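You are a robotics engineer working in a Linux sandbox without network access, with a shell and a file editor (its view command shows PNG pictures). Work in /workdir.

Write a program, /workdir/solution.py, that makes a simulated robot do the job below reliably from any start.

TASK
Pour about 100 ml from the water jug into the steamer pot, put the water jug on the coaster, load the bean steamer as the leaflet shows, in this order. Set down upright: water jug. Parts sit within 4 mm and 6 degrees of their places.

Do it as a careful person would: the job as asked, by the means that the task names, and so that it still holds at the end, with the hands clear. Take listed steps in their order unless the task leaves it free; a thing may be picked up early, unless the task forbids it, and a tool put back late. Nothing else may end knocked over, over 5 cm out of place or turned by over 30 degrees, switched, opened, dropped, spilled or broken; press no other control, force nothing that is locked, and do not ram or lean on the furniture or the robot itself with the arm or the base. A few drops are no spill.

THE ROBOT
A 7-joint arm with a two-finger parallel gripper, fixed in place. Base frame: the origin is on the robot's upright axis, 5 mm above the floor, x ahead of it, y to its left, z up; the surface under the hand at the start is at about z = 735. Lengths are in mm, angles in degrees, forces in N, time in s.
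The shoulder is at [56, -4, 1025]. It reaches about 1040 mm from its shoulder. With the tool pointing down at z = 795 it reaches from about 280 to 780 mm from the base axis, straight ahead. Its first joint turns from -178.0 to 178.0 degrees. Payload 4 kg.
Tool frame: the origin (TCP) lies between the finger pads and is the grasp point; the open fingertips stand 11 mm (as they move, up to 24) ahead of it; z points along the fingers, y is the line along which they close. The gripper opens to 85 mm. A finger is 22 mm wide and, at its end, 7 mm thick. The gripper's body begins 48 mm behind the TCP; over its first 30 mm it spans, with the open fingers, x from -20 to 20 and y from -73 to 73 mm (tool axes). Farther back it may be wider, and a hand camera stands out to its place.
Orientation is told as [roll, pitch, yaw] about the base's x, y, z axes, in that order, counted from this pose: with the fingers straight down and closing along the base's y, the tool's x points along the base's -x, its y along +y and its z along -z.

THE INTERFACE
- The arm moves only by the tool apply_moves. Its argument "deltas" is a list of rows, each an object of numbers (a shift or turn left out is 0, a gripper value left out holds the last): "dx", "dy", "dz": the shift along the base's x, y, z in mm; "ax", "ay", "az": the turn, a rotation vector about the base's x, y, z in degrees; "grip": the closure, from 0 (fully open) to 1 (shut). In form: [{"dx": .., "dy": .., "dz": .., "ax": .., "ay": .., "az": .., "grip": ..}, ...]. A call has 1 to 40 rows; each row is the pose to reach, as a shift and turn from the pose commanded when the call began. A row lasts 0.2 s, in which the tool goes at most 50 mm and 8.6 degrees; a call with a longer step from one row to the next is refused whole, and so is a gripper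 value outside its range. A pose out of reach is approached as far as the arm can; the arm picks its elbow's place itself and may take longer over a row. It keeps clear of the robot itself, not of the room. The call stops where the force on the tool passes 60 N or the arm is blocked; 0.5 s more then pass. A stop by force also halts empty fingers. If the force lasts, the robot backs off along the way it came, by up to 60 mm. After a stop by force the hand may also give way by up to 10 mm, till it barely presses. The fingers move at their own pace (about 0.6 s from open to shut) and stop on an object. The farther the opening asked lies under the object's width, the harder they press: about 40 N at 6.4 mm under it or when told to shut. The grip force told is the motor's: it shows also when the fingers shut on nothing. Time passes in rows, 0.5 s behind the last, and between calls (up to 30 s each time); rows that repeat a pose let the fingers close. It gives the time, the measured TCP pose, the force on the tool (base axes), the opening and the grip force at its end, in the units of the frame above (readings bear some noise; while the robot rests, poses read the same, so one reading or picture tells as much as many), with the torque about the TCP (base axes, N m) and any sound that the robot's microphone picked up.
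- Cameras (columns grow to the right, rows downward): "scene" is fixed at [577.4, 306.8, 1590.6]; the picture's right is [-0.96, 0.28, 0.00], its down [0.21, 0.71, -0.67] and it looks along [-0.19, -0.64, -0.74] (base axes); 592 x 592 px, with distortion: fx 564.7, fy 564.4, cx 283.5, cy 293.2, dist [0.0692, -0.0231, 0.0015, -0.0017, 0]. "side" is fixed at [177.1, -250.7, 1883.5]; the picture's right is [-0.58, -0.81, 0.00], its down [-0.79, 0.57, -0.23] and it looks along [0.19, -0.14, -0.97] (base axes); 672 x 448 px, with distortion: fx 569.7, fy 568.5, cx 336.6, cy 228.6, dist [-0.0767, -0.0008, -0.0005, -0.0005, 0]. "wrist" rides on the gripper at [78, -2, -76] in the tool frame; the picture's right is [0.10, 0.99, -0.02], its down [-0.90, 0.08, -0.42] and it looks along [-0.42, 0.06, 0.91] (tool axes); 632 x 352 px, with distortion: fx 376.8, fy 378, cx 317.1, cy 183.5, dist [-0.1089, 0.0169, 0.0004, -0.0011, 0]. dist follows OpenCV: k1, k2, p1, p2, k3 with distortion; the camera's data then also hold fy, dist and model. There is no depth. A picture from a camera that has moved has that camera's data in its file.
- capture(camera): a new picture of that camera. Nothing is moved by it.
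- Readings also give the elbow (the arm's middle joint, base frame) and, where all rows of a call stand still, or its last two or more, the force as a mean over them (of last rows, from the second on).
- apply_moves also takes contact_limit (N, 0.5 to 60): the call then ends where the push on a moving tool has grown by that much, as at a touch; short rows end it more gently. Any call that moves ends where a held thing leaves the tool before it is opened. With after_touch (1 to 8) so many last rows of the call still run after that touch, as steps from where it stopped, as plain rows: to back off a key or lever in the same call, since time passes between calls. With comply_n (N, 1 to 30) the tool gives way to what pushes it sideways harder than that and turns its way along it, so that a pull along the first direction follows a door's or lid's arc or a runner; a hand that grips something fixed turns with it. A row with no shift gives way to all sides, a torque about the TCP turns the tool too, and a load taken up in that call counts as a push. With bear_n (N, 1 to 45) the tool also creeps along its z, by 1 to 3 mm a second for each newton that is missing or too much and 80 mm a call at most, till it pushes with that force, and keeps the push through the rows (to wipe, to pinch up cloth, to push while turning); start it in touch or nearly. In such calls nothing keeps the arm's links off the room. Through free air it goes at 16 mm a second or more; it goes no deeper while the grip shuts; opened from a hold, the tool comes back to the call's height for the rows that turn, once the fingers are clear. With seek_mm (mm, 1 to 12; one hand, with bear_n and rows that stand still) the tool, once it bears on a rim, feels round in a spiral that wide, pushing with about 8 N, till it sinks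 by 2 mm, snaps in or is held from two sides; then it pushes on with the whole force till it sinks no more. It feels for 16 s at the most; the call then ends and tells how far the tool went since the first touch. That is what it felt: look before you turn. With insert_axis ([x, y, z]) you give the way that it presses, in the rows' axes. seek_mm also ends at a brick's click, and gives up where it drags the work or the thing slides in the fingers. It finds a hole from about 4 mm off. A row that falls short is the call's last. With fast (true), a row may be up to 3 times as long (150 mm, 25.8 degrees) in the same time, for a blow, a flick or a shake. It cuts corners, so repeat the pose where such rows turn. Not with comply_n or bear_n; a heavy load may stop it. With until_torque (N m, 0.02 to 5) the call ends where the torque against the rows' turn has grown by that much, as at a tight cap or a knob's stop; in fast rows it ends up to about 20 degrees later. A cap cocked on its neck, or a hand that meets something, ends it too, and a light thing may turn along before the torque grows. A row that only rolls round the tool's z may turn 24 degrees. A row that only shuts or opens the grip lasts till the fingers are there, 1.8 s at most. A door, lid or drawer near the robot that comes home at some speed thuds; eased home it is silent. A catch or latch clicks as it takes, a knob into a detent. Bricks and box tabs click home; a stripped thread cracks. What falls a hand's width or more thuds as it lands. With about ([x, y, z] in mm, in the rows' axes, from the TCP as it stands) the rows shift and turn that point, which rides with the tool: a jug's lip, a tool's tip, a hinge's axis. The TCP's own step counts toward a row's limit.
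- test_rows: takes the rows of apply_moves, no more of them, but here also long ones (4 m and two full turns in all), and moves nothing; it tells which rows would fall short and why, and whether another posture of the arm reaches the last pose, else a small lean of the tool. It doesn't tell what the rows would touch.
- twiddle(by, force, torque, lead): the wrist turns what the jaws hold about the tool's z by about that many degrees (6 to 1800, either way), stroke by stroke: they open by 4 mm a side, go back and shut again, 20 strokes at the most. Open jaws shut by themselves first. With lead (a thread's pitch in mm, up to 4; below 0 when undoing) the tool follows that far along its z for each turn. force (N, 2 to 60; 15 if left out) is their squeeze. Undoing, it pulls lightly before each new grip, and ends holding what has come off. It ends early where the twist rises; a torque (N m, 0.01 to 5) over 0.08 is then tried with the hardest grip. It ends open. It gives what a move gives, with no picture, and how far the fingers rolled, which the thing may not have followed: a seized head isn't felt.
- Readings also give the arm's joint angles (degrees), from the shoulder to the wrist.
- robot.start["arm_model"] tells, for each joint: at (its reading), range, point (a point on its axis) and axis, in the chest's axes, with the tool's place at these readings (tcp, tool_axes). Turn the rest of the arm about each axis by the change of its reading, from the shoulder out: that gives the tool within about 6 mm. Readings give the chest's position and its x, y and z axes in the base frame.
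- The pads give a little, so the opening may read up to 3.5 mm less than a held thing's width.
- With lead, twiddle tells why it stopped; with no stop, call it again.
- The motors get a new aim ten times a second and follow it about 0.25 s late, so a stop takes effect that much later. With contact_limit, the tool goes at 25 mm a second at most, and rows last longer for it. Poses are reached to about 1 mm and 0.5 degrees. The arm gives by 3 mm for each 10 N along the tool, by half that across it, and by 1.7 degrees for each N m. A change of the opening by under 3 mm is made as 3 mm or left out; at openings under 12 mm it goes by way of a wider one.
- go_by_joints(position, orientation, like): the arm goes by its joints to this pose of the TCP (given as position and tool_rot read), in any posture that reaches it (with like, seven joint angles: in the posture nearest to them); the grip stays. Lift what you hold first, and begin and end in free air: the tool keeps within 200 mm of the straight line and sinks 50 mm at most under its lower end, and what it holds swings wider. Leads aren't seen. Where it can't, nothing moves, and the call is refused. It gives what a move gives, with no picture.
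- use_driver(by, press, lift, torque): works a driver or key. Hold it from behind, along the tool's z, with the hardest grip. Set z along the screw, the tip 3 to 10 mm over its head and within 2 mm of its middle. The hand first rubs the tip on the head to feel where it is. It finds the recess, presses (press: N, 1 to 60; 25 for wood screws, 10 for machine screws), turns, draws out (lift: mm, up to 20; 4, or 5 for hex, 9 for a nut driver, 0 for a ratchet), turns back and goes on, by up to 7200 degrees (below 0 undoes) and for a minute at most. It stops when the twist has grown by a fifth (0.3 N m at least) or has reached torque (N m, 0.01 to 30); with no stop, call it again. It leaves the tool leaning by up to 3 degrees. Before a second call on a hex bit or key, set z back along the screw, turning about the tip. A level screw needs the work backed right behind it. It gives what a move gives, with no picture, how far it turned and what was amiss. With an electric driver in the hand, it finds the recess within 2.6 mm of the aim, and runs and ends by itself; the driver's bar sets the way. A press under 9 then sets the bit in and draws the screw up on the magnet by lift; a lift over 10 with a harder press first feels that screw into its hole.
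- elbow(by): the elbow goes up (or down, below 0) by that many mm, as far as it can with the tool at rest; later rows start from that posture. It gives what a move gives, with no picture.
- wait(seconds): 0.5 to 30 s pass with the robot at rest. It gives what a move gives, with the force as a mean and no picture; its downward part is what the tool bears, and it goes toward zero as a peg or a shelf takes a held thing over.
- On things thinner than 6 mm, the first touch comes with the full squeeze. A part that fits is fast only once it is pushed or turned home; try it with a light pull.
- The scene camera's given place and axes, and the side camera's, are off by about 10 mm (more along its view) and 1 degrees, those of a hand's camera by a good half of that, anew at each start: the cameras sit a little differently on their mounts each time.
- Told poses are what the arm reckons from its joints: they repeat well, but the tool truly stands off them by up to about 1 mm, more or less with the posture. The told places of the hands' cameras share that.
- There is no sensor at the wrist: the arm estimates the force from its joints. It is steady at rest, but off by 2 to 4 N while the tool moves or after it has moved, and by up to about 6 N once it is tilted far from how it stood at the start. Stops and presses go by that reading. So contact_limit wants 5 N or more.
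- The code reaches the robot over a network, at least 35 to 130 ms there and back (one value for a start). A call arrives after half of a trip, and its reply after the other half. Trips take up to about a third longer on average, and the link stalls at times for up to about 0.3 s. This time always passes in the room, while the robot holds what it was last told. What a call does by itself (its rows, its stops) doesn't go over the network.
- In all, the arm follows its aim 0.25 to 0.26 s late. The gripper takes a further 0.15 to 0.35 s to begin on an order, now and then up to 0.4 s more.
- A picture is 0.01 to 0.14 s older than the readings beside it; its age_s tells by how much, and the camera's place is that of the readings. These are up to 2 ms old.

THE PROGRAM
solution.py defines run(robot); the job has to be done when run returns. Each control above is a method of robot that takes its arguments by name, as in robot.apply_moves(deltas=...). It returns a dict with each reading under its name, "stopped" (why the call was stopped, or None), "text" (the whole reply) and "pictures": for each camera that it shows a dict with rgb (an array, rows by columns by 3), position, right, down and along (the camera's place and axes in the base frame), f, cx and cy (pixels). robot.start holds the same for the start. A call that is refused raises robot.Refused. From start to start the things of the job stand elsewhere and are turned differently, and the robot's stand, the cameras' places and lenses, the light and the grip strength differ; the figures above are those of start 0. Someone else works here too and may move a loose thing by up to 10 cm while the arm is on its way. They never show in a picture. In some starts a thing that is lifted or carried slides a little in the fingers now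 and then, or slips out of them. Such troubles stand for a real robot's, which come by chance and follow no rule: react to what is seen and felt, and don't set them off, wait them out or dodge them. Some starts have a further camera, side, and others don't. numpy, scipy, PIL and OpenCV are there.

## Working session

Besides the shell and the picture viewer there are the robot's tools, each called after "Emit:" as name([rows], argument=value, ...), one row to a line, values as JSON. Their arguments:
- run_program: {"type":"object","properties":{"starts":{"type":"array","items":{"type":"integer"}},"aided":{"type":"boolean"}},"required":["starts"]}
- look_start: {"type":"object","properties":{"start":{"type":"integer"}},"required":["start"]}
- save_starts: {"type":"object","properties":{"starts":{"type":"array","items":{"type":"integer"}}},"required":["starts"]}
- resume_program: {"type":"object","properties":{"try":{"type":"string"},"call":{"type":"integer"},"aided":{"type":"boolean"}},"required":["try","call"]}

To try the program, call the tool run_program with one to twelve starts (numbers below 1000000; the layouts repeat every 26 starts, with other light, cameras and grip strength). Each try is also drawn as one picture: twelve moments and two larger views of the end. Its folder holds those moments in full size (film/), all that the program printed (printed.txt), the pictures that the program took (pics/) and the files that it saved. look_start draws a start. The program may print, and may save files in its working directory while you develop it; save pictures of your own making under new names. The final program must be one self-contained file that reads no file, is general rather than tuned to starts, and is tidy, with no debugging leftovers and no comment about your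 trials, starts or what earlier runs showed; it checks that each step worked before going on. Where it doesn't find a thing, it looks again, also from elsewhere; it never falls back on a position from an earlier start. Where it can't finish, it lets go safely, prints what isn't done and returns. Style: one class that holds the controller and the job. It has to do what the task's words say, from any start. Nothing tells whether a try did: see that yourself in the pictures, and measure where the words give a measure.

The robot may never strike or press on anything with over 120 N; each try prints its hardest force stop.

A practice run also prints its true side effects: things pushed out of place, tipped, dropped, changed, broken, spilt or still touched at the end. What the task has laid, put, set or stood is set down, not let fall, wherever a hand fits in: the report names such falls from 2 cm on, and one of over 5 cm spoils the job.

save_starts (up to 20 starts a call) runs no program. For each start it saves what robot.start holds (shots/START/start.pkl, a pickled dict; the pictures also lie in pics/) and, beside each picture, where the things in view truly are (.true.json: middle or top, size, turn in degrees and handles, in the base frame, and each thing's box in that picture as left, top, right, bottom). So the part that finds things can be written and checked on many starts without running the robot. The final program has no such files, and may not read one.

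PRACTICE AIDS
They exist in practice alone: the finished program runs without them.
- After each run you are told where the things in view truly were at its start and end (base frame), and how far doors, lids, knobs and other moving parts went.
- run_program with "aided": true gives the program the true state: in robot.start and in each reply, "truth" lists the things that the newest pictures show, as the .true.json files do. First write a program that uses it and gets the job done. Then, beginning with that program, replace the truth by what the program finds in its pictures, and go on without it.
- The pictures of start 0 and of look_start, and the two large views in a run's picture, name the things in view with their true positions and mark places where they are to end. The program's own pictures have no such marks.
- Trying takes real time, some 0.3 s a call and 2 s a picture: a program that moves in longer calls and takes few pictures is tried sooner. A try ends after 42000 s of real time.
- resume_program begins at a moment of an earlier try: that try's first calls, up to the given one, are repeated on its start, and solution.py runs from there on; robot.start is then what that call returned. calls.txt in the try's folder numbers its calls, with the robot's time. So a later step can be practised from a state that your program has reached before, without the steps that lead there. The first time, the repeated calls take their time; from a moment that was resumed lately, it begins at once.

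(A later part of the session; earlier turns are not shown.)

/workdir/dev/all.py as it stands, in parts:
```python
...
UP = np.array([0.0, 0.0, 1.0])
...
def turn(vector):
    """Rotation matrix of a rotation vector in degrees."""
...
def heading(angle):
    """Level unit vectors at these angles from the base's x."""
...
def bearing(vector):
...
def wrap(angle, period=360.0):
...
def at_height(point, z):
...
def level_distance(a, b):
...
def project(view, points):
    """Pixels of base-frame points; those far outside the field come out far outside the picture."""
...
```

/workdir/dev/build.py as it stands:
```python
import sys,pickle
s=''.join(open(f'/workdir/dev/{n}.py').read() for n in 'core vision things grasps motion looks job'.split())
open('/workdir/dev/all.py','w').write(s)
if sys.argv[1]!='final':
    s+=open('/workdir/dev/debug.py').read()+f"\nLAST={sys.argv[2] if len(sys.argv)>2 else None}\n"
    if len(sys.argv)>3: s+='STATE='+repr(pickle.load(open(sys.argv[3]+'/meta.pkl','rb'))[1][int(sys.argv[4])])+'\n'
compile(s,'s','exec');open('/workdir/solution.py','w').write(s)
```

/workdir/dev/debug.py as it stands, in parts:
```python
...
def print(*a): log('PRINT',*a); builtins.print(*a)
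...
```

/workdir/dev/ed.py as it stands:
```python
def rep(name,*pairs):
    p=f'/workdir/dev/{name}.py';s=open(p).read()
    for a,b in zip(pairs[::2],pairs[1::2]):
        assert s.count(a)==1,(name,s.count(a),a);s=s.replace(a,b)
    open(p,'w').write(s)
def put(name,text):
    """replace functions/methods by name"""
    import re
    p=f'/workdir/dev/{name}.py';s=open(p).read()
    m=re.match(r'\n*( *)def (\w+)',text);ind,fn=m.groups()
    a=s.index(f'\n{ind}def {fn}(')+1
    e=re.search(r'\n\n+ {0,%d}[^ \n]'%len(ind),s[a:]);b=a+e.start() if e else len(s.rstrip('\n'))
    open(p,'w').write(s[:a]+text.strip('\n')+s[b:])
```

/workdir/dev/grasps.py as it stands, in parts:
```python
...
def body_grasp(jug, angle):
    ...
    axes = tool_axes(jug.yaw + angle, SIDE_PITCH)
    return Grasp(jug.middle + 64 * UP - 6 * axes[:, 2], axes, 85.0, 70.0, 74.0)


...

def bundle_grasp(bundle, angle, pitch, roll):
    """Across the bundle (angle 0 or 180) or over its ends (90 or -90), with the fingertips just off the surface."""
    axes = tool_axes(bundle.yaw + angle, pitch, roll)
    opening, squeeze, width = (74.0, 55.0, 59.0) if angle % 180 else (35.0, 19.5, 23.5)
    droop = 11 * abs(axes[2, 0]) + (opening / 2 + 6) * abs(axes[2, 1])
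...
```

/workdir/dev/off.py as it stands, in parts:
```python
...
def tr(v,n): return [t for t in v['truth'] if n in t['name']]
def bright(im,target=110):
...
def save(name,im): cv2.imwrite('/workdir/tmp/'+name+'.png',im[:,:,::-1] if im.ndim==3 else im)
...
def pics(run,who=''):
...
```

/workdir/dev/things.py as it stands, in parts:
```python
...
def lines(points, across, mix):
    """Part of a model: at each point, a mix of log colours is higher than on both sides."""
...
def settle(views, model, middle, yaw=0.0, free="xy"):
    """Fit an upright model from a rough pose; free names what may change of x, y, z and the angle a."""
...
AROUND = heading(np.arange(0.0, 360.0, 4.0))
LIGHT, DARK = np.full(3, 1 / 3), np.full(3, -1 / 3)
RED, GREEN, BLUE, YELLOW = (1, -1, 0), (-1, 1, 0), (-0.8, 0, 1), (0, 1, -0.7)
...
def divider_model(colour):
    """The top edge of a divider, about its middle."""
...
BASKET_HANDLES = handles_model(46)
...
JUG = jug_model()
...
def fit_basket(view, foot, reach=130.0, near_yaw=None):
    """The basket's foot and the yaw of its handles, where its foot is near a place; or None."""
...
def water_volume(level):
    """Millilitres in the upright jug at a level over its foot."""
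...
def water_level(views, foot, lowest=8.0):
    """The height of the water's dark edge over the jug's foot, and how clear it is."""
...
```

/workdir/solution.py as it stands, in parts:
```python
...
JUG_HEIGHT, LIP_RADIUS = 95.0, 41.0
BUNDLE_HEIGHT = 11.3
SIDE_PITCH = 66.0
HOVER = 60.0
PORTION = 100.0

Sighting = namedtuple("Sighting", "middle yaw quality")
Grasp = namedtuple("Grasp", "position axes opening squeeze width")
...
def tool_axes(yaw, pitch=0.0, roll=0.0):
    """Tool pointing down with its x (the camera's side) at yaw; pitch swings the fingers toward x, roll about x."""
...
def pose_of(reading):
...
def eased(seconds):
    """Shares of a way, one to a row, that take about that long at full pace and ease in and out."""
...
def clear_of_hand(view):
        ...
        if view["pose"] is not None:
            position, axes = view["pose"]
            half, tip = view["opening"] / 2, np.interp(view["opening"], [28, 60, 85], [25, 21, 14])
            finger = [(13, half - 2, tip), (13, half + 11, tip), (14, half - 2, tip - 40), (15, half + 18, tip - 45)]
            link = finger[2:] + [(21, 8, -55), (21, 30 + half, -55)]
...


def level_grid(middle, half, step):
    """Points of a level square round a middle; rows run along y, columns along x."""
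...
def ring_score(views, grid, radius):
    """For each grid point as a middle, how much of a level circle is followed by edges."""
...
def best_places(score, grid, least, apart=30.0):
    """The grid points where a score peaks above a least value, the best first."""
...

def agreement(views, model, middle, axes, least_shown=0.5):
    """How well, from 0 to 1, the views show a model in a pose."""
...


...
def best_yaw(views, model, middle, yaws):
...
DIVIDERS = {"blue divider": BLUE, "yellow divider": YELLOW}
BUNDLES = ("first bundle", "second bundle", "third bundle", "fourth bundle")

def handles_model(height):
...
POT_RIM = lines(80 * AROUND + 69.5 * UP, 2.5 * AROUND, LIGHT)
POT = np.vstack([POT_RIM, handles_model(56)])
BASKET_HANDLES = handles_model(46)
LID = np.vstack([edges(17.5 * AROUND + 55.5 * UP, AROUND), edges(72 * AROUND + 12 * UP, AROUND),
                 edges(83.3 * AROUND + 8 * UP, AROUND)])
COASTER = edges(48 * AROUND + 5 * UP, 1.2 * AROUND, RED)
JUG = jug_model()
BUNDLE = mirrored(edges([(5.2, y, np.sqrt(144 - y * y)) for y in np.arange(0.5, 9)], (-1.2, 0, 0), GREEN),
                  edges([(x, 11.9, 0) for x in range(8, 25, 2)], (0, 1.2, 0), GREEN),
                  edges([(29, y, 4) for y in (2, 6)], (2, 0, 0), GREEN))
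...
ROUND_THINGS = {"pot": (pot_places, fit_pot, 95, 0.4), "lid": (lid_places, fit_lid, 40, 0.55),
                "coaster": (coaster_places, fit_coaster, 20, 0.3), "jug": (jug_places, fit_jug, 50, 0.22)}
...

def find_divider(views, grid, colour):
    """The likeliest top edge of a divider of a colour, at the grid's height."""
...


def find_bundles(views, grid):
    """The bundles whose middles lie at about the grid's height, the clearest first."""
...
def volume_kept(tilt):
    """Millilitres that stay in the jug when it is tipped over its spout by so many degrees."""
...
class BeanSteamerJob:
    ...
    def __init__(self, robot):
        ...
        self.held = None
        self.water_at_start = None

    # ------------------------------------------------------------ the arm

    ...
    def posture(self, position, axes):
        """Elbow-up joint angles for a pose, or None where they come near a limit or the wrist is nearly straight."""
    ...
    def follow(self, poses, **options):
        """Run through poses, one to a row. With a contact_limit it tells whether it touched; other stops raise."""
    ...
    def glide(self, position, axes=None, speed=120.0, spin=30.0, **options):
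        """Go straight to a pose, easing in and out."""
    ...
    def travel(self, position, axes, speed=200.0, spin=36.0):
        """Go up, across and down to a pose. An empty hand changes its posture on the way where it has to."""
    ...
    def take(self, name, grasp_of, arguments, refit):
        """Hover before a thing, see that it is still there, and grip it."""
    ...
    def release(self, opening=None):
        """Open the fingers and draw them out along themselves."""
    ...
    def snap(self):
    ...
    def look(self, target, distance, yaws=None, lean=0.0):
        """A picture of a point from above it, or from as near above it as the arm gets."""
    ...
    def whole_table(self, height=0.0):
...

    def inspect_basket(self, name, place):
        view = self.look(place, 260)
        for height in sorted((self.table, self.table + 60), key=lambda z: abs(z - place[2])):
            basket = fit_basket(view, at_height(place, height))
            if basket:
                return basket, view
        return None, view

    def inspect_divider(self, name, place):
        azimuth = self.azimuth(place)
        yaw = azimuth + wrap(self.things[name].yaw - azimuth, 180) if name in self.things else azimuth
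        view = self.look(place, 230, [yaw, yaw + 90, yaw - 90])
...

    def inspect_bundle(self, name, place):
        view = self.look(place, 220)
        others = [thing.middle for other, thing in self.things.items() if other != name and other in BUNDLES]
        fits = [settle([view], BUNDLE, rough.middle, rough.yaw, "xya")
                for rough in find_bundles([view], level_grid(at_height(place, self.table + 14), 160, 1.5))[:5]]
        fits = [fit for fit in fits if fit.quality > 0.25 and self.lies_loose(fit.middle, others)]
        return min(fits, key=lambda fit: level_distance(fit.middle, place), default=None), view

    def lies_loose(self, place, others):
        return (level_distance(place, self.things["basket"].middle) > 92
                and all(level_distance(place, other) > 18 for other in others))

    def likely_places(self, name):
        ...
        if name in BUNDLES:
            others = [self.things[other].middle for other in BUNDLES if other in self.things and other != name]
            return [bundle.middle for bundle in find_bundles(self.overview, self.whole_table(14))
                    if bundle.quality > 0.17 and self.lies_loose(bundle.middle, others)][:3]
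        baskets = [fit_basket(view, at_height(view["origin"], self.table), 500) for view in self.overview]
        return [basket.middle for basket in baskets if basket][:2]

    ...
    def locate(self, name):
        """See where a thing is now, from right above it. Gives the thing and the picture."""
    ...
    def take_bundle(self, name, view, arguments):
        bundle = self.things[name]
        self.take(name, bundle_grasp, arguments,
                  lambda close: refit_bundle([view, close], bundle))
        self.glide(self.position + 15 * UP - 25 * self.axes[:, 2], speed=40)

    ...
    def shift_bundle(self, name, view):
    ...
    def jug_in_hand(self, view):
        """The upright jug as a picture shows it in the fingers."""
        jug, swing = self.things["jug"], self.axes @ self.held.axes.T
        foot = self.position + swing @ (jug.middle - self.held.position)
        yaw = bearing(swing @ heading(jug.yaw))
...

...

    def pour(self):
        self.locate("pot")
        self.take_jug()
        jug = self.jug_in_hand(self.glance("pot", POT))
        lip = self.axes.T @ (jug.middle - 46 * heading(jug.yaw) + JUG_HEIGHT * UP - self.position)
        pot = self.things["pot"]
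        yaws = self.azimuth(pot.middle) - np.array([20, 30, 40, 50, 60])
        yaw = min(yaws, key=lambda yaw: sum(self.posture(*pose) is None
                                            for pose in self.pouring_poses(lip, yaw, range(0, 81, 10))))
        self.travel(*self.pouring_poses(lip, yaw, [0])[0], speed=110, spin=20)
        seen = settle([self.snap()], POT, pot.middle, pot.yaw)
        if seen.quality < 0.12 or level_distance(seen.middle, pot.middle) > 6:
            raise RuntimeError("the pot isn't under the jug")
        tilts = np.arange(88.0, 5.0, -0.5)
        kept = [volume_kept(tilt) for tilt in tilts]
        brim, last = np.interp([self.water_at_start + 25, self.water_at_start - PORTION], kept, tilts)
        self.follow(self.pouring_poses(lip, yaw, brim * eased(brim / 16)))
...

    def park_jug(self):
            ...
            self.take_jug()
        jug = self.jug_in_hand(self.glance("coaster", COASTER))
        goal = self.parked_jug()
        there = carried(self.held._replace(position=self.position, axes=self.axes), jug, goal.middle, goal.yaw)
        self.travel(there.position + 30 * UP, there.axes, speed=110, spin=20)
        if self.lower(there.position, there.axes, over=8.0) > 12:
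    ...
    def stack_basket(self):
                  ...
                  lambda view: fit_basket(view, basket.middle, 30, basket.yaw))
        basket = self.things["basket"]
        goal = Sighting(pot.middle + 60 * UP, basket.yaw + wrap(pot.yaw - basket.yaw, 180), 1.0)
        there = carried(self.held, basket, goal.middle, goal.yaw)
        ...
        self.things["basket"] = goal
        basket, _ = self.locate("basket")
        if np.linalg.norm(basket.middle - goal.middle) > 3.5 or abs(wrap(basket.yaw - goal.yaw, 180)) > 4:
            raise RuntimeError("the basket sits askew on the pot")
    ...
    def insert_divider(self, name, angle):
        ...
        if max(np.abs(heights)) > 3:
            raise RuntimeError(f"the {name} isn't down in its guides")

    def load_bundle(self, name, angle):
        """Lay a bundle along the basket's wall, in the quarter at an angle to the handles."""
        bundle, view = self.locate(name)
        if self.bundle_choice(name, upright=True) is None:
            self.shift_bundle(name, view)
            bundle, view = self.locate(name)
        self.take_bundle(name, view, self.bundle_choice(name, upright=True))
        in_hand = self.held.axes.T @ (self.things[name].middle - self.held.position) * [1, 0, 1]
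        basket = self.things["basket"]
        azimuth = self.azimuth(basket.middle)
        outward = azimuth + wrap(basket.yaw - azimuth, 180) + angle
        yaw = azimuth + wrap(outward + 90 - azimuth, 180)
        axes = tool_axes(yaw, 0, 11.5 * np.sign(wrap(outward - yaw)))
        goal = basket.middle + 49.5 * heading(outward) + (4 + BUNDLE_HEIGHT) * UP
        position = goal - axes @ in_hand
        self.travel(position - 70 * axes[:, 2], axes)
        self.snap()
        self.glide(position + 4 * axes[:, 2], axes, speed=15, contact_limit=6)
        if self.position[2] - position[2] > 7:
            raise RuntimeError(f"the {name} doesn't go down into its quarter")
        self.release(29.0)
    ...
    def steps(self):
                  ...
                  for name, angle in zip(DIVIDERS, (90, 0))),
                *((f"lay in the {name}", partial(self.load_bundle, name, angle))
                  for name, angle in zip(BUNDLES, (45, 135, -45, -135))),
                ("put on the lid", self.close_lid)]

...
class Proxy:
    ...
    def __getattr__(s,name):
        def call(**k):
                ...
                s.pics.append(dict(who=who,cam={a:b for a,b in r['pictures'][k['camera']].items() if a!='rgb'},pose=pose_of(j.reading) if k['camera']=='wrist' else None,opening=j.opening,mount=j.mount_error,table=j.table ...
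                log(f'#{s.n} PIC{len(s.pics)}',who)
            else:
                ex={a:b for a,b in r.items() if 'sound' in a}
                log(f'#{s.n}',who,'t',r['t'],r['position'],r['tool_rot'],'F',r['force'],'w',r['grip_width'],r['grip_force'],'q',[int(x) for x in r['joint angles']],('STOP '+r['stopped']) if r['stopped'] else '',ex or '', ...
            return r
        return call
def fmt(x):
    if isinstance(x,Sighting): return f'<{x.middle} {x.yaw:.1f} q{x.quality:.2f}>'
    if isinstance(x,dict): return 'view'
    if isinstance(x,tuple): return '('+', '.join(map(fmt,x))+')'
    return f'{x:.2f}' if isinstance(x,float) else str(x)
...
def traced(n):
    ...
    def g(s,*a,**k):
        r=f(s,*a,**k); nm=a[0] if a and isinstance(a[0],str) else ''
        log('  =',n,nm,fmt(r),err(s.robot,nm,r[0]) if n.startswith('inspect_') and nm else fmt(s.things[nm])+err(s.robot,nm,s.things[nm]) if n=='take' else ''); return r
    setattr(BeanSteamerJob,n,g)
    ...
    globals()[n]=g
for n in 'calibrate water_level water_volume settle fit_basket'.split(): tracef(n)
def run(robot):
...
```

View /workdir/tmp/a.png

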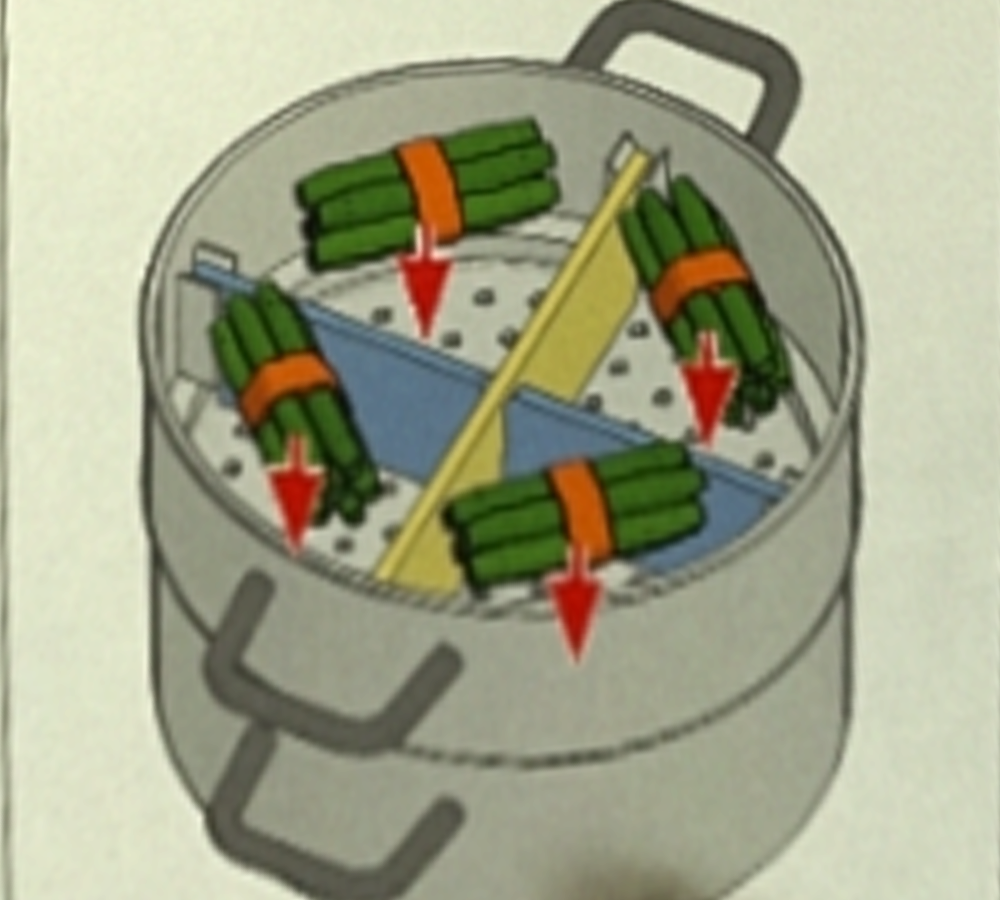

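```bash
cd /workdir && cat > tmp/t.py <<'E'
exec(open('/workdir/dev/off.py').read())
ims=[]
for run in ('010*12','011*12','011*30','011*35'):
  V=pics(run,'pour/(glance/)?snap|park_jug')
  for v in V[:5]:
    J=tr(v,'jug')
    if not J: print(run,v['name'],'no jug');continue
    J=J[0];c=np.array(J['centre'])-11.3*heading(J['yaw']);c[2]=J['foot_top_z'][0]
    s=settle([v],JUG,c,J['yaw'],'xyza' if v['held'] else 'xya')
    l,q=water_level([v],s.middle,4.0)
    print(run,v['name'],'tilt',J['tilt'],s.middle-c,round(s.quality,2),l,round(q,2),round(water_volume(l),1))
    if run=='011*12' or (v is V[1] and run!='010*12'): ims.append(bright(v['rgb']))
ims=ims[1:]
save('a',np.vstack([np.hstack(ims[i:i+2]) for i in range(0,6,2)]))
E
python3 tmp/t.py
```

```text
010*12 31 pour tilt 0 [-1.    0.46  1.31] 0.33 38.0 0.17 117.6
010*12 32 pour tilt 1 [ 0.82  0.98 -0.01] 0.27 37.5 0.16 115.8
010*12 33 pour tilt 0 [-0.27  0.29 -0.12] 0.28 9.5 0.15 21.8
010*12 34 park_jug tilt 1 [0.35 0.08 0.28] 0.31 9.25 0.17 21.0
010*12 35 park_jug tilt 0 [-0.84  0.29  0.  ] 0.42 8.75 0.21 19.4
011*12 32 pour tilt 0 [ 0.33 -0.02  0.07] 0.32 38.25 0.2 118.5
011*12 33 pour tilt 1 [0.35 1.47 0.46] 0.24 37.75 0.14 116.7
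011*12 34 pour tilt 1 [ 0.98  1.28 -0.35] 0.24 8.5 0.13 18.6
011*12 35 park_jug tilt 0 [0.31 0.68 0.37] 0.32 9.5 0.18 21.8
011*12 36 park_jug tilt 0 [-0.98  0.71  0.  ] 0.42 9.0 0.22 20.2
011*30 30 pour tilt 0 [ 0.34 -0.32  0.86] 0.31 37.5 0.16 115.8
011*30 31 pour tilt 1 [-0.31  0.13  1.38] 0.25 38.25 0.16 118.5
011*30 36 pour tilt 1 [1.29 0.22 0.99] 0.3 37.5 0.19 115.8
011*30 37 pour tilt 1 [ 0.66 -0.19  2.34] 0.25 37.5 0.14 115.8
011*30 42 pour tilt 0 [ 0.47 -0.19  1.07] 0.31 37.75 0.2 116.7
011*35 33 pour tilt 0 [ 0.06 -0.31  1.99] 0.26 37.75 0.11 116.7
011*35 34 pour tilt 0 [-0.09 -0.45  2.09] 0.25 37.75 0.12 116.7
011*35 39 pour tilt 0 [ 0.09 -0.17  2.41] 0.26 36.25 0.04 111.4
011*35 40 pour tilt 1 [1.11 0.16 1.86] 0.23 37.5 0.13 115.8
011*35 45 pour tilt 0 [-0.44 -0.69  2.19] 0.26 37.5 0.18 115.8
```

View /workdir/tmp/a.png

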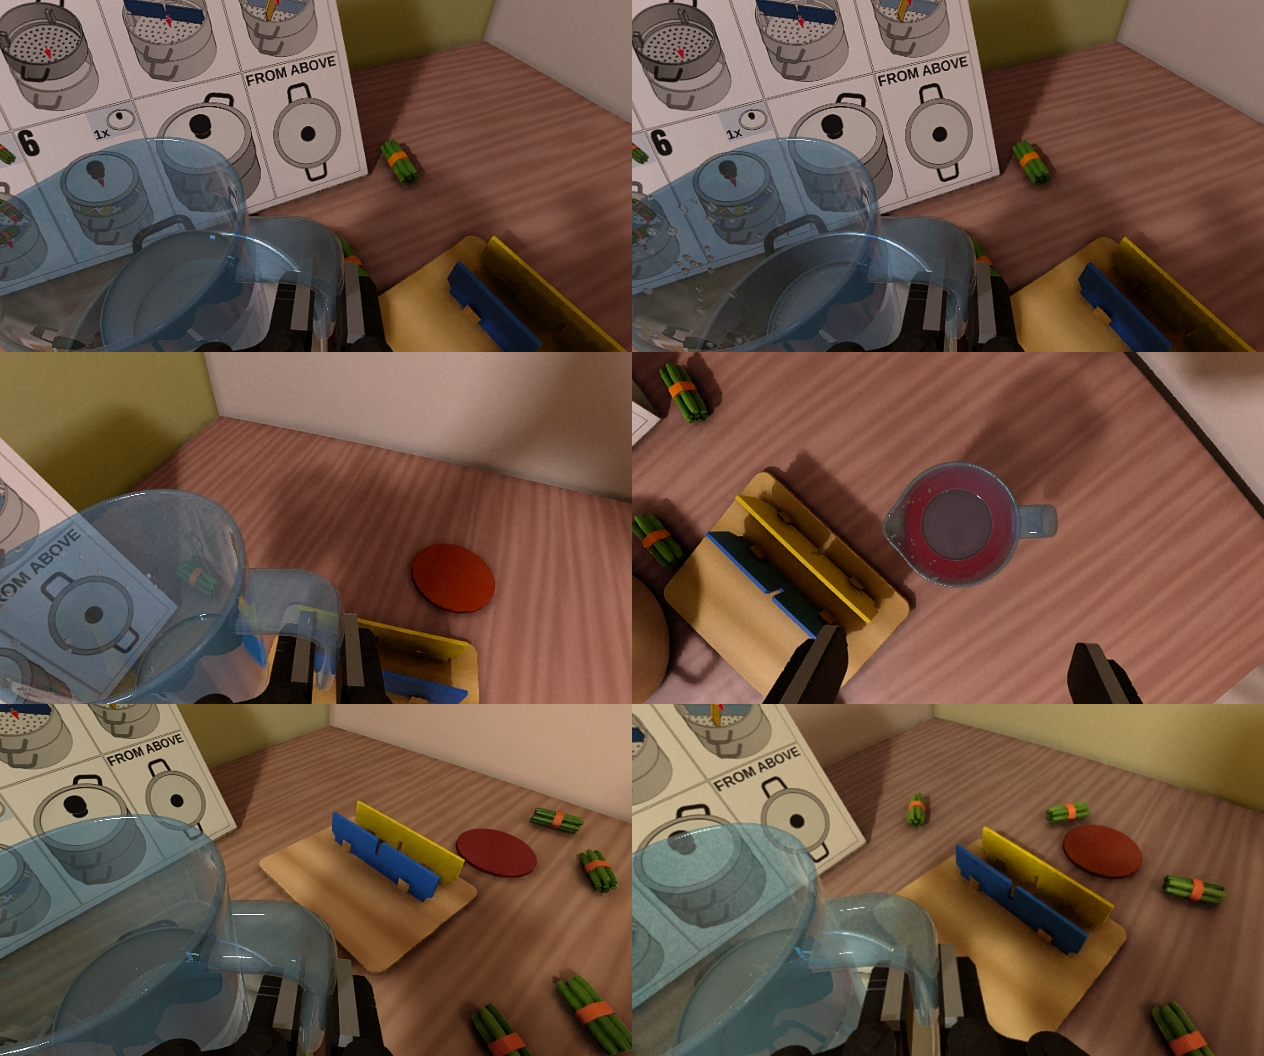

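```bash
cd /workdir && cat > tmp/t.py <<'E'
exec(open('/workdir/dev/off.py').read())
V=pics('011*12','stack|insert|load|close')
RIM=lines(80*AROUND+59.5*UP,2.5*AROUND,LIGHT)
def turned(m,a,z):
    m=m.copy();m[:,:2]=m[:,:2]@turn([0,0,a]).T+z*UP;return m
DIV=np.vstack([turned(divider_model(BLUE),90,44),turned(divider_model(YELLOW),0,44)])
for v in V:
    B=tr(v,'basket')
    if not B or B[0]['foot_top_z'][0]<790 or B[0]['foot_top_z'][0]>800: continue
    B=B[0];c=at_height(B['centre'],v['table']+60)
    if not (30<project(v,c)[1]<330 and 100<project(v,c)[0]<530):continue
    y=B['yaw']+90
    h=fit_basket(v,c,near_yaw=y)
    s=settle([v],np.vstack([RIM,BASKET_HANDLES]),c,y,'xya');d=settle([v],DIV,c,y,'xya')
    f=lambda s:'None' if s is None else f'{(s.middle-c)[:2]} {s.yaw-y:.1f} q{s.quality:.2f}'
    bs=[(round(level_distance(t['centre'],c),1),round(wrap(bearing(np.array(t['centre'])-c)-y)),t['tilt'],t['size'][1:]) for t in tr(v,'bundle') if level_distance(t['centre'],c)<70 and t['centre'][2]<820]
    print(v['name'],f(h),'|',f(s),'|',f(d),[tuple(map(float,b[:3])) for b in bs])
E
python3 tmp/t.py
```

```text
42 stack_basket [-0.83  0.05] 0.4 q0.99 | [-0.53 -0.3 ] 0.6 q0.50 | [1.3  2.16] -1.2 q0.06 []
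46 insert_divider [-0.87  0.09] 0.4 q0.80 | [-1.08 -0.81] 0.4 q0.45 | [-2.16  0.72] -3.7 q0.17 []
50 insert_divider [-0.85  0.69] 0.3 q0.50 | [0.17 0.7 ] 2.9 q0.29 | [0.38 0.98] 0.1 q0.46 []
53 load_bundle [-1.    0.06] 0.2 q0.35 | [ 0.63 -1.5 ] 0.4 q0.53 | [0.12 0.35] 0.2 q0.63 []
54 load_bundle [-0.97  0.27] 0.6 q0.47 | [-0.03  0.44] -0.7 q0.52 | [-0.23 -0.36] 0.8 q0.66 [(53.4, 44.0, 0.0)]
57 load_bundle [-0.62  0.5 ] 0.6 q0.30 | [1.12 1.49] -0.5 q0.37 | [ 0.14 -0.05] 0.5 q0.57 [(53.4, 44.0, 0.0)]
58 load_bundle [-0.46 -0.15] 0.2 q0.39 | [0.   0.04] 1.4 q0.41 | [ 0.12 -0.97] 0.0 q0.64 [(50.6, 135.0, 0.0), (53.3, 43.0, 0.0)]
63 load_bundle [-1.08 -0.33] 0.4 q0.24 | [0.75 0.93] -1.8 q0.49 | [ 0.34 -1.  ] 0.2 q0.60 [(50.6, 135.0, 0.0), (53.3, 43.0, 0.0)]
64 load_bundle None | [0.82 0.57] -0.9 q0.57 | [-0.78  1.24] 0.4 q0.65 [(50.4, 135.0, 0.0), (53.9, 44.0, 0.0), (50.6, -44.0, 0.0)]
69 load_bundle None | [-0.11  2.39] -2.2 q0.48 | [-0.46  1.35] 0.6 q0.57 [(50.4, 135.0, 0.0), (53.9, 44.0, 0.0), (50.6, -44.0, 0.0)]
70 load_bundle None | [ 0.29 -0.09] 0.9 q0.53 | [0.21 0.47] -0.3 q0.68 [(50.4, 135.0, 0.0), (52.0, -134.0, 0.0), (53.2, 43.0, 0.0), (51.2, -45.0, 0.0)]
71 close_lid [-0.08 -0.08] -0.4 q0.26 | [ 0.07 -0.1 ] -0.2 q0.59 | [0.27 0.15] -0.2 q0.64 [(50.4, 135.0, 0.0), (52.0, -134.0, 0.0), (53.2, 43.0, 0.0), (51.2, -45.0, 0.0)]
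74 close_lid None | [0.53 0.14] -0.5 q0.26 | [0.2  0.38] -0.1 q0.43 [(50.4, 135.0, 0.0), (52.0, -134.0, 0.0), (53.2, 43.0, 0.0), (51.2, -45.0, 0.0)]
75 close_lid None | [ 0.98 -1.73] -0.0 q0.37 | [0.57 1.05] 0.3 q0.23 [(50.4, 135.0, 0.0), (52.0, -134.0, 0.0), (53.2, 43.0, 0.0), (51.2, -45.0, 0.0)]
```

```bash
cd /workdir && dev/lg 011_start12 'take/set_opening|insert_divider/set_op' 200 | awk '{for(i=1;i<=NF;i++) if($i=="w") print $2,$(i+1),$(i+2)}' | tr '\n' ';'; cat > tmp/e1.py <<'E'
import sys;sys.path.insert(0,'/workdir/dev')
from ed import *
rep('grasps','85.0, 70.0, 74.0','85.0, 70.0, 76.0')
rep('core','BUNDLE_HEIGHT = 11.3\n','BUNDLE_HEIGHT, BUNDLE_RING = 11.3, 49.5\n')
rep('things','''BASKET_HANDLES = handles_model(46)
''','''BASKET_HANDLES = handles_model(46)
DIVIDED_BASKET = np.vstack([placed(POT_RIM[::2], -10, 0), placed(POT_RIM[1::2], -10, 0)[:0], placed(divider_model(BLUE), 44, 90),
                            placed(divider_model(YELLOW), 44, 0)])
'''.replace("placed(POT_RIM[::2], -10, 0), placed(POT_RIM[1::2], -10, 0)[:0]","placed(POT_RIM, -10, 0)"),
'''def agreement(''','''def placed(model, height, yaw):
    """A model raised and turned."""
    return np.concatenate([model[:, :2] @ turn([0, 0, yaw]).T + height * UP, model[:, 2:]], 1)


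def agreement(''',
'''def find_divider(''','''def fit_divided_basket(view, foot, yaw):
    """The basket near a pose, by its rim and the cross of its dividers; or None."""
    grid = level_grid(foot, 210, 2.0)
    fits = [settle([view], DIVIDED_BASKET, place, best_yaw([view], DIVIDED_BASKET, place, yaw + np.arange(-44, 45)), "xya")
            for place in [foot] + best_places(ring_score([view], grid + 60 * UP, 80.5), grid, 0.3)[:1]]
    return max((fit for fit in fits if fit.quality > 0.25), key=lambda fit: fit.quality, default=None)


def find_divider(''')
rep('grasps','''def bundle_grasp(bundle, angle, pitch, roll):''','''def bundle_grasp(bundle, angle, pitch, roll, opening=35.0):''',
'(35.0, 19.5, 23.5)','(opening, 19.5, 23.5)')
open('/workdir/dev/grasps.py','a').write('''

def lean_in_basket(basket, middle, yaw):
    """The roll at which the hand passes between the rim and the dividers on its way to a bundle's middle."""
    outward = basket.yaw + 45 + 90 * np.floor((bearing(middle - basket.middle) - basket.yaw) / 90)
    aside = (middle - basket.middle - 40 * heading(outward)) @ heading(yaw + 90)
    return float(np.clip(np.degrees(np.arctan(aside / 45)), -20, 20))
''')
rep('motion','''        self.water_at_start = None
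''','''        self.water_at_start = None
        self.divided = False
''')
put('looks','''
    def inspect_basket(self, name, place):
        view = self.look(place, 260)
        if self.divided:
            return fit_divided_basket(view, at_height(place, self.table + 60), self.things[name].yaw), view
        for height in sorted((self.table, self.table + 60), key=lambda z: abs(z - place[2])):
            basket = fit_basket(view, at_height(place, height))
            if basket:
                return basket, view
        return None, view
''')
put('looks','''
    def inspect_bundle(self, name, place):
        """The bundle nearest to a place, on the table or in the basket, that isn't one of the others."""
        view, fits = self.look(place, 220), []
        for height, loose in ((14, True), (64 + BUNDLE_HEIGHT, False)):
            grid = level_grid(at_height(place, self.table + height), 160, 1.5)
            fits += [settle([view], BUNDLE, rough.middle, rough.yaw, "xya") for rough in find_bundles([view], grid)[:6]
                     if self.in_basket(rough.middle) != loose and self.may_be(name, rough.middle)]
        fits = [fit for fit in fits if fit.quality > 0.25]
        return min(fits, key=lambda fit: level_distance(fit.middle, place), default=None), view
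''')
put('looks','''
    def lies_loose(self, place):
        return level_distance(place, self.things["basket"].middle) < 90

    def may_be(self, name, place):
        """Whether no other bundle is known to lie at a place."""
        return all(level_distance(place, self.things[other].middle) > 18
                   for other in BUNDLES if other in self.things and other != name)
''')
rep('looks','def lies_loose','def in_basket','''            others = [self.things[other].middle for other in BUNDLES if other in self.things and other != name]
            return [bundle.middle for bundle in find_bundles(self.overview, self.whole_table(14))
                    if bundle.quality > 0.17 and self.lies_loose(bundle.middle, others)][:3]
        baskets = [fit_basket(view, at_height(view["origin"], self.table), 500) for view in self.overview]
        return [basket.middle for basket in baskets if basket][:2]''','''            return [middle for middle, _, quality in find_bundles(self.overview, self.whole_table(14))
                    if quality > 0.17 and not self.in_basket(middle) and self.may_be(name, middle)][:3]
        grids = [self.whole_table(height) for height in (0, 60)]
        return [place for grid in grids
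                for place in best_places(ring_score(self.overview, grid + 60 * UP, 80.5), grid, 0.45)[:2]]''')
put('job','''
    def glance(self, name):
        """With the jug in hand, look past it to see where the pot or the coaster is now. Gives the picture."""
        places, fit, _, _ = ROUND_THINGS[name]
        for _ in range(4):
            known = self.things[name].middle
            axes = turn([0, 0, self.azimuth(known) - 25 - bearing(self.held.axes[:, 2])]) @ self.held.axes
            sights = [axes @ self.camera_axes @ [0.45, rise, 1] for rise in (0.15, 0.05, -0.05, -0.15)]
            stands = [known + sight * 310 / sight[2] - axes @ self.camera_place for sight in sights]
            stand = next((stand for stand in stands if self.posture(stand, axes) is not None), stands[-1])
            self.travel(stand, axes, **GENTLY)
            view = self.snap()
            nearby = [near for near in places([view], level_grid(known, 200, 2.0)) if level_distance(near, known) < 125]
            seen = max((fit([view], near) for near in [known] + nearby[:2]), key=lambda fit: fit.quality)
            if seen.quality < 0.25:
                break
            if level_distance(seen.middle, known) < 4:
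                return view
            self.things[name] = seen
        raise RuntimeError(f"the {name} isn't where it was seen")
''')
put('job','''
    def pour(self):
        self.locate("pot")
        self.take_jug()
        keep, sights = self.water_at_start - PORTION, []
        for _ in range(3):
            self.tip_jug(*self.bring_jug_over_pot(), keep)
            views = [self.snap(), self.glance("pot")]
            level, clearness = max((water_level([view], self.jug_in_hand(view).middle, 4.0) for view in views),
                                   key=lambda pair: pair[1])
            missing = PORTION - self.water_at_start + water_volume(level)
            if missing < 8 or clearness < 0.06:
                return
            keep -= min(missing, 12)
        raise RuntimeError("too little water came out")
''')
rep('job','keep, sights = self.water_at_start - PORTION, []','keep = self.water_at_start - PORTION',
'''    def pour(self):
''','''    def bring_jug_over_pot(self):
        """Gives the spout's place in the tool frame and the hand's yaw. Looks twice if the pot doesn't show below."""
        for _ in range(2):
            jug = self.jug_in_hand(self.glance("pot"))
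            lip = self.axes.T @ (jug.middle - 46 * heading(jug.yaw) + JUG_HEIGHT * UP - self.position)
            pot = self.things["pot"]
            yaw = min(self.azimuth(pot.middle) - np.array([20, 30, 40, 50, 60]),
                      key=lambda yaw: sum(self.posture(*pose) is None
                                          for pose in self.pouring_poses(lip, yaw, range(0, 81, 10))))
            self.travel(*self.pouring_poses(lip, yaw, [0])[0], **GENTLY)
            seen = settle([self.snap()], POT, pot.middle, pot.yaw)
            if seen.quality > 0.12 and level_distance(seen.middle, pot.middle) < 6:
                break
        return lip, yaw

    def tip_jug(self, lip, yaw, keep):
        """Tip the jug so far that it keeps so many millilitres, and right it again."""
        tilts = np.arange(88.0, 5.0, -0.5)
        brim, last = np.interp([self.water_at_start + 25, keep], [volume_kept(tilt) for tilt in tilts], tilts)
        flowing = np.r_[brim + (last - brim) * eased(3.2), np.full(9, last), last + (brim - last) * eased(1.4)]
        for part in (brim * eased(brim / 16), flowing, np.r_[np.full(5, brim), brim * (1 - eased(brim / 20))]):
            self.follow(self.pouring_poses(lip, yaw, part))
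        self.reading = self.robot.wait(seconds=2.0)

    def pour(self):
''','self.glance("coaster", COASTER)','self.glance("coaster")','there.axes, speed=110, spin=20)','there.axes, **GENTLY)',
'''        jug, swing = self.things["jug"], self.axes @ self.held.axes.T
        foot = self.position + swing''','''        position, axes = view["pose"]
        jug, swing = self.things["jug"], axes @ self.held.axes.T
        foot = position + swing''',
'''        self.take(name, bundle_grasp, arguments,
                  lambda''','''        self.take(name, bundle_grasp, arguments, lambda''',
'''            raise RuntimeError(f"the {name} isn't down in its guides")
''','''            raise RuntimeError(f"the {name} isn't down in its guides")
        self.divided = all(self.in_basket(self.things[other].middle) for other in DIVIDERS)
''')
rep('core','PORTION = 100.0\n','PORTION = 100.0\nGENTLY = {"speed": 110.0, "spin": 20.0}\n')
put('job','''
    def load_bundle(self, name, angle):
        """Lay a bundle in the quarter at an angle to the handles, and lay it anew till it is seen in its place."""
        for _ in range(5):
            bundle, view = self.locate(name)
            if self.in_basket(bundle.middle):
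                basket = self.see_basket(view)
                goal = self.bundle_place(angle)
                if level_distance(bundle.middle, goal.middle) < 2.3 and abs(wrap(bundle.yaw - goal.yaw, 180)) < 3.5:
                    return
                end = 180 * (abs(wrap(bundle.yaw - self.azimuth(bundle.middle))) > 90)
                self.take_bundle(name, view, (end, 0, lean_in_basket(basket, bundle.middle, bundle.yaw + end), 30.0))
            elif self.bundle_choice(name, upright=True):
                self.take_bundle(name, view, self.bundle_choice(name, upright=True))
            else:
                self.shift_bundle(name, view)
                continue
            self.lay_bundle(name, angle)
        raise RuntimeError(f"the {name} doesn't stay in its place")
''')
rep('job','''    def load_bundle(self''','''    def see_basket(self, view):
        """Where a picture shows the basket, once the dividers are in."""
        basket = fit_divided_basket(view, *self.things["basket"][:2])
        if basket is None:
            raise RuntimeError("the basket isn't where it was seen")
        self.things["basket"] = basket
        return basket

    def bundle_place(self, angle):
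        """A bundle as it is to lie along the basket's wall, with the yaw that is handier for the arm."""
        basket = self.things["basket"]
        azimuth, outward = self.azimuth(basket.middle), basket.yaw + angle
        return Sighting(basket.middle + BUNDLE_RING * heading(outward) + (4 + BUNDLE_HEIGHT) * UP,
                        azimuth + wrap(outward + 90 - azimuth, 180), 1.0)

    def laying_pose(self, name, angle):
        """The tool's pose for the held bundle. The leaning hand sets it on an edge, from which it rolls into place."""
        goal, yaw, _ = self.bundle_place(angle)
        axes = tool_axes(yaw, 0, lean_in_basket(self.things["basket"], goal, yaw))
        in_hand = self.held.axes.T @ (self.things[name].middle - self.held.position) * [1, 0, 1]
        return goal + BUNDLE_HEIGHT * at_height(axes @ self.held.axes[2], 0) - axes @ in_hand, axes

    def lay_bundle(self, name, angle):
        for _ in range(3):
            position, axes = self.laying_pose(name, angle)
            self.travel(position - 70 * axes[:, 2], axes)
            known = self.things["basket"]
            if level_distance(self.see_basket(self.snap()).middle, known.middle) < 3:
                self.things["basket"] = known
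                break
        self.glide(position + 4 * axes[:, 2], axes, speed=15, contact_limit=6)
        if self.position[2] - position[2] > 7:
            self.glide(position - 70 * axes[:, 2], axes, speed=40)
            raise RuntimeError(f"the {name} doesn't go down into its quarter")
        self.release(29.0)
        self.things[name] = self.bundle_place(angle)

    def check_bundles(self):
        """See that no bundle was pushed aside by a later one."""
        view = self.locate("basket")[1]
        for name, angle in BUNDLES.items():
            goal = self.bundle_place(angle)
            seen = settle([view], BUNDLE, goal.middle, goal.yaw, "xya")
            if seen.quality < 0.2 or level_distance(seen.middle, goal.middle) > 3 or abs(seen.yaw - goal.yaw) > 4.5:
                self.load_bundle(name, angle)

    def load_bundle(self''',
'''        basket, _ = self.locate("basket")
        lid, _ = self.locate("lid")''','''        basket = self.things["basket"]
        lid, _ = self.locate("lid")''',
'''                *((f"lay in the {name}", partial(self.load_bundle, name, angle))
                  for name, angle in zip(BUNDLES, (45, 135, -45, -135))),
''','''                *((f"lay in the {name}", partial(self.load_bundle, name, angle)) for name, angle in BUNDLES.items()),
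                ("check the bundles", self.check_bundles),
''')
rep('things','("first bundle", "second bundle", "third bundle", "fourth bundle")','{"first bundle": 45, "second bundle": 135, "third bundle": -45, "fourth bundle": -135}')
rep('debug',"""                log(f'#{s.n} PIC{len(s.pics)}',who)
""","""                log(f'#{s.n} PIC{len(s.pics)}',who)
                if not j.held: s.before=s.truth
                elif s.truth and getattr(s,'before',None) and getattr(s,'taken',None):
                    p,R=pose_of(j.reading); k=s.taken.split()[-1]
                    A=[u for u in s.before if k in u['name']]; B=[u for u in s.truth if k in u['name']]
                    if A and B:
                        a=min(A,key=lambda u:np.linalg.norm(u['centre']-j.held.position)); b=min(B,key=lambda u:np.linalg.norm(u['centre']-p))
                        d=R.T@(b['centre']-p)-j.held.axes.T@(a['centre']-j.held.position)
                        log('  = INHAND','SLID' if np.linalg.norm(d)>2.6 else '',s.taken,d,'tilt',b['tilt'])
""","""        r=f(s,*a,**k); nm=a[0] if a and isinstance(a[0],str) else ''
""","""        if n=='take': s.robot.taken=a[0]
        r=f(s,*a,**k); nm=a[0] if a and isinstance(a[0],str) else ''
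""","settle fit_basket'","settle fit_basket fit_divided_basket'")
E
python3 tmp/e1.py && python3 dev/build.py dev && python3 -m pyflakes solution.py 2>&1 | head
```

```text
pour/take_jug/turn_jug/grip_jug/take/set_opening 85.3 0.0;pour/take_jug/turn_jug/grip_jug/take/set_opening 77.1 52.7;pour/take_jug/grip_jug/take/set_opening 19.6 0.1;pour/take_jug/grip_jug/take/set_opening 9.9 54.0;stack_basket/take/set_opening 21.6 0.0;stack_basket/take/set_opening 4.1 50.2;insert_divider/take/set_opening 15.5 0.1;insert_divider/take/set_opening 4.1 49.8;insert_divider/set_opening 0.0 43.4;insert_divider/take/set_opening 16.4 0.1;insert_divider/take/set_opening 4.1 50.1;insert_divider/set_opening 0.0 43.3;load_bundle/take_bundle/take/set_opening 35.1 0.1;load_bundle/take_bundle/take/set_opening 23.2 25.1;load_bundle/take_bundle/take/set_opening 35.6 0.2;load_bundle/take_bundle/take/set_opening 23.2 22.8;load_bundle/shift_bundle/take_bundle/take/set_opening 74.3 0.0;load_bundle/shift_bundle/take_bundle/take/set_opening 57.5 17.1;load_bundle/take_bundle/take/set_opening 34.9 0.1;load_bundle/take_bundle/take/set_opening 23.2 25.9;load_bundle/shift_bundle/take_bundle/take/set_opening 35.6 0.0;load_bundle/shift_bundle/take_bundle/take/set_opening 23.2 25.9;load_bundle/take_bundle/take/set_opening 35.6 0.1;load_bundle/take_bundle/take/set_opening 23.2 22.5;close_lid/take/set_opening 55.2 0.0;close_lid/take/set_opening 35.6 53.5;
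python3.13: No module named pyflakes
```

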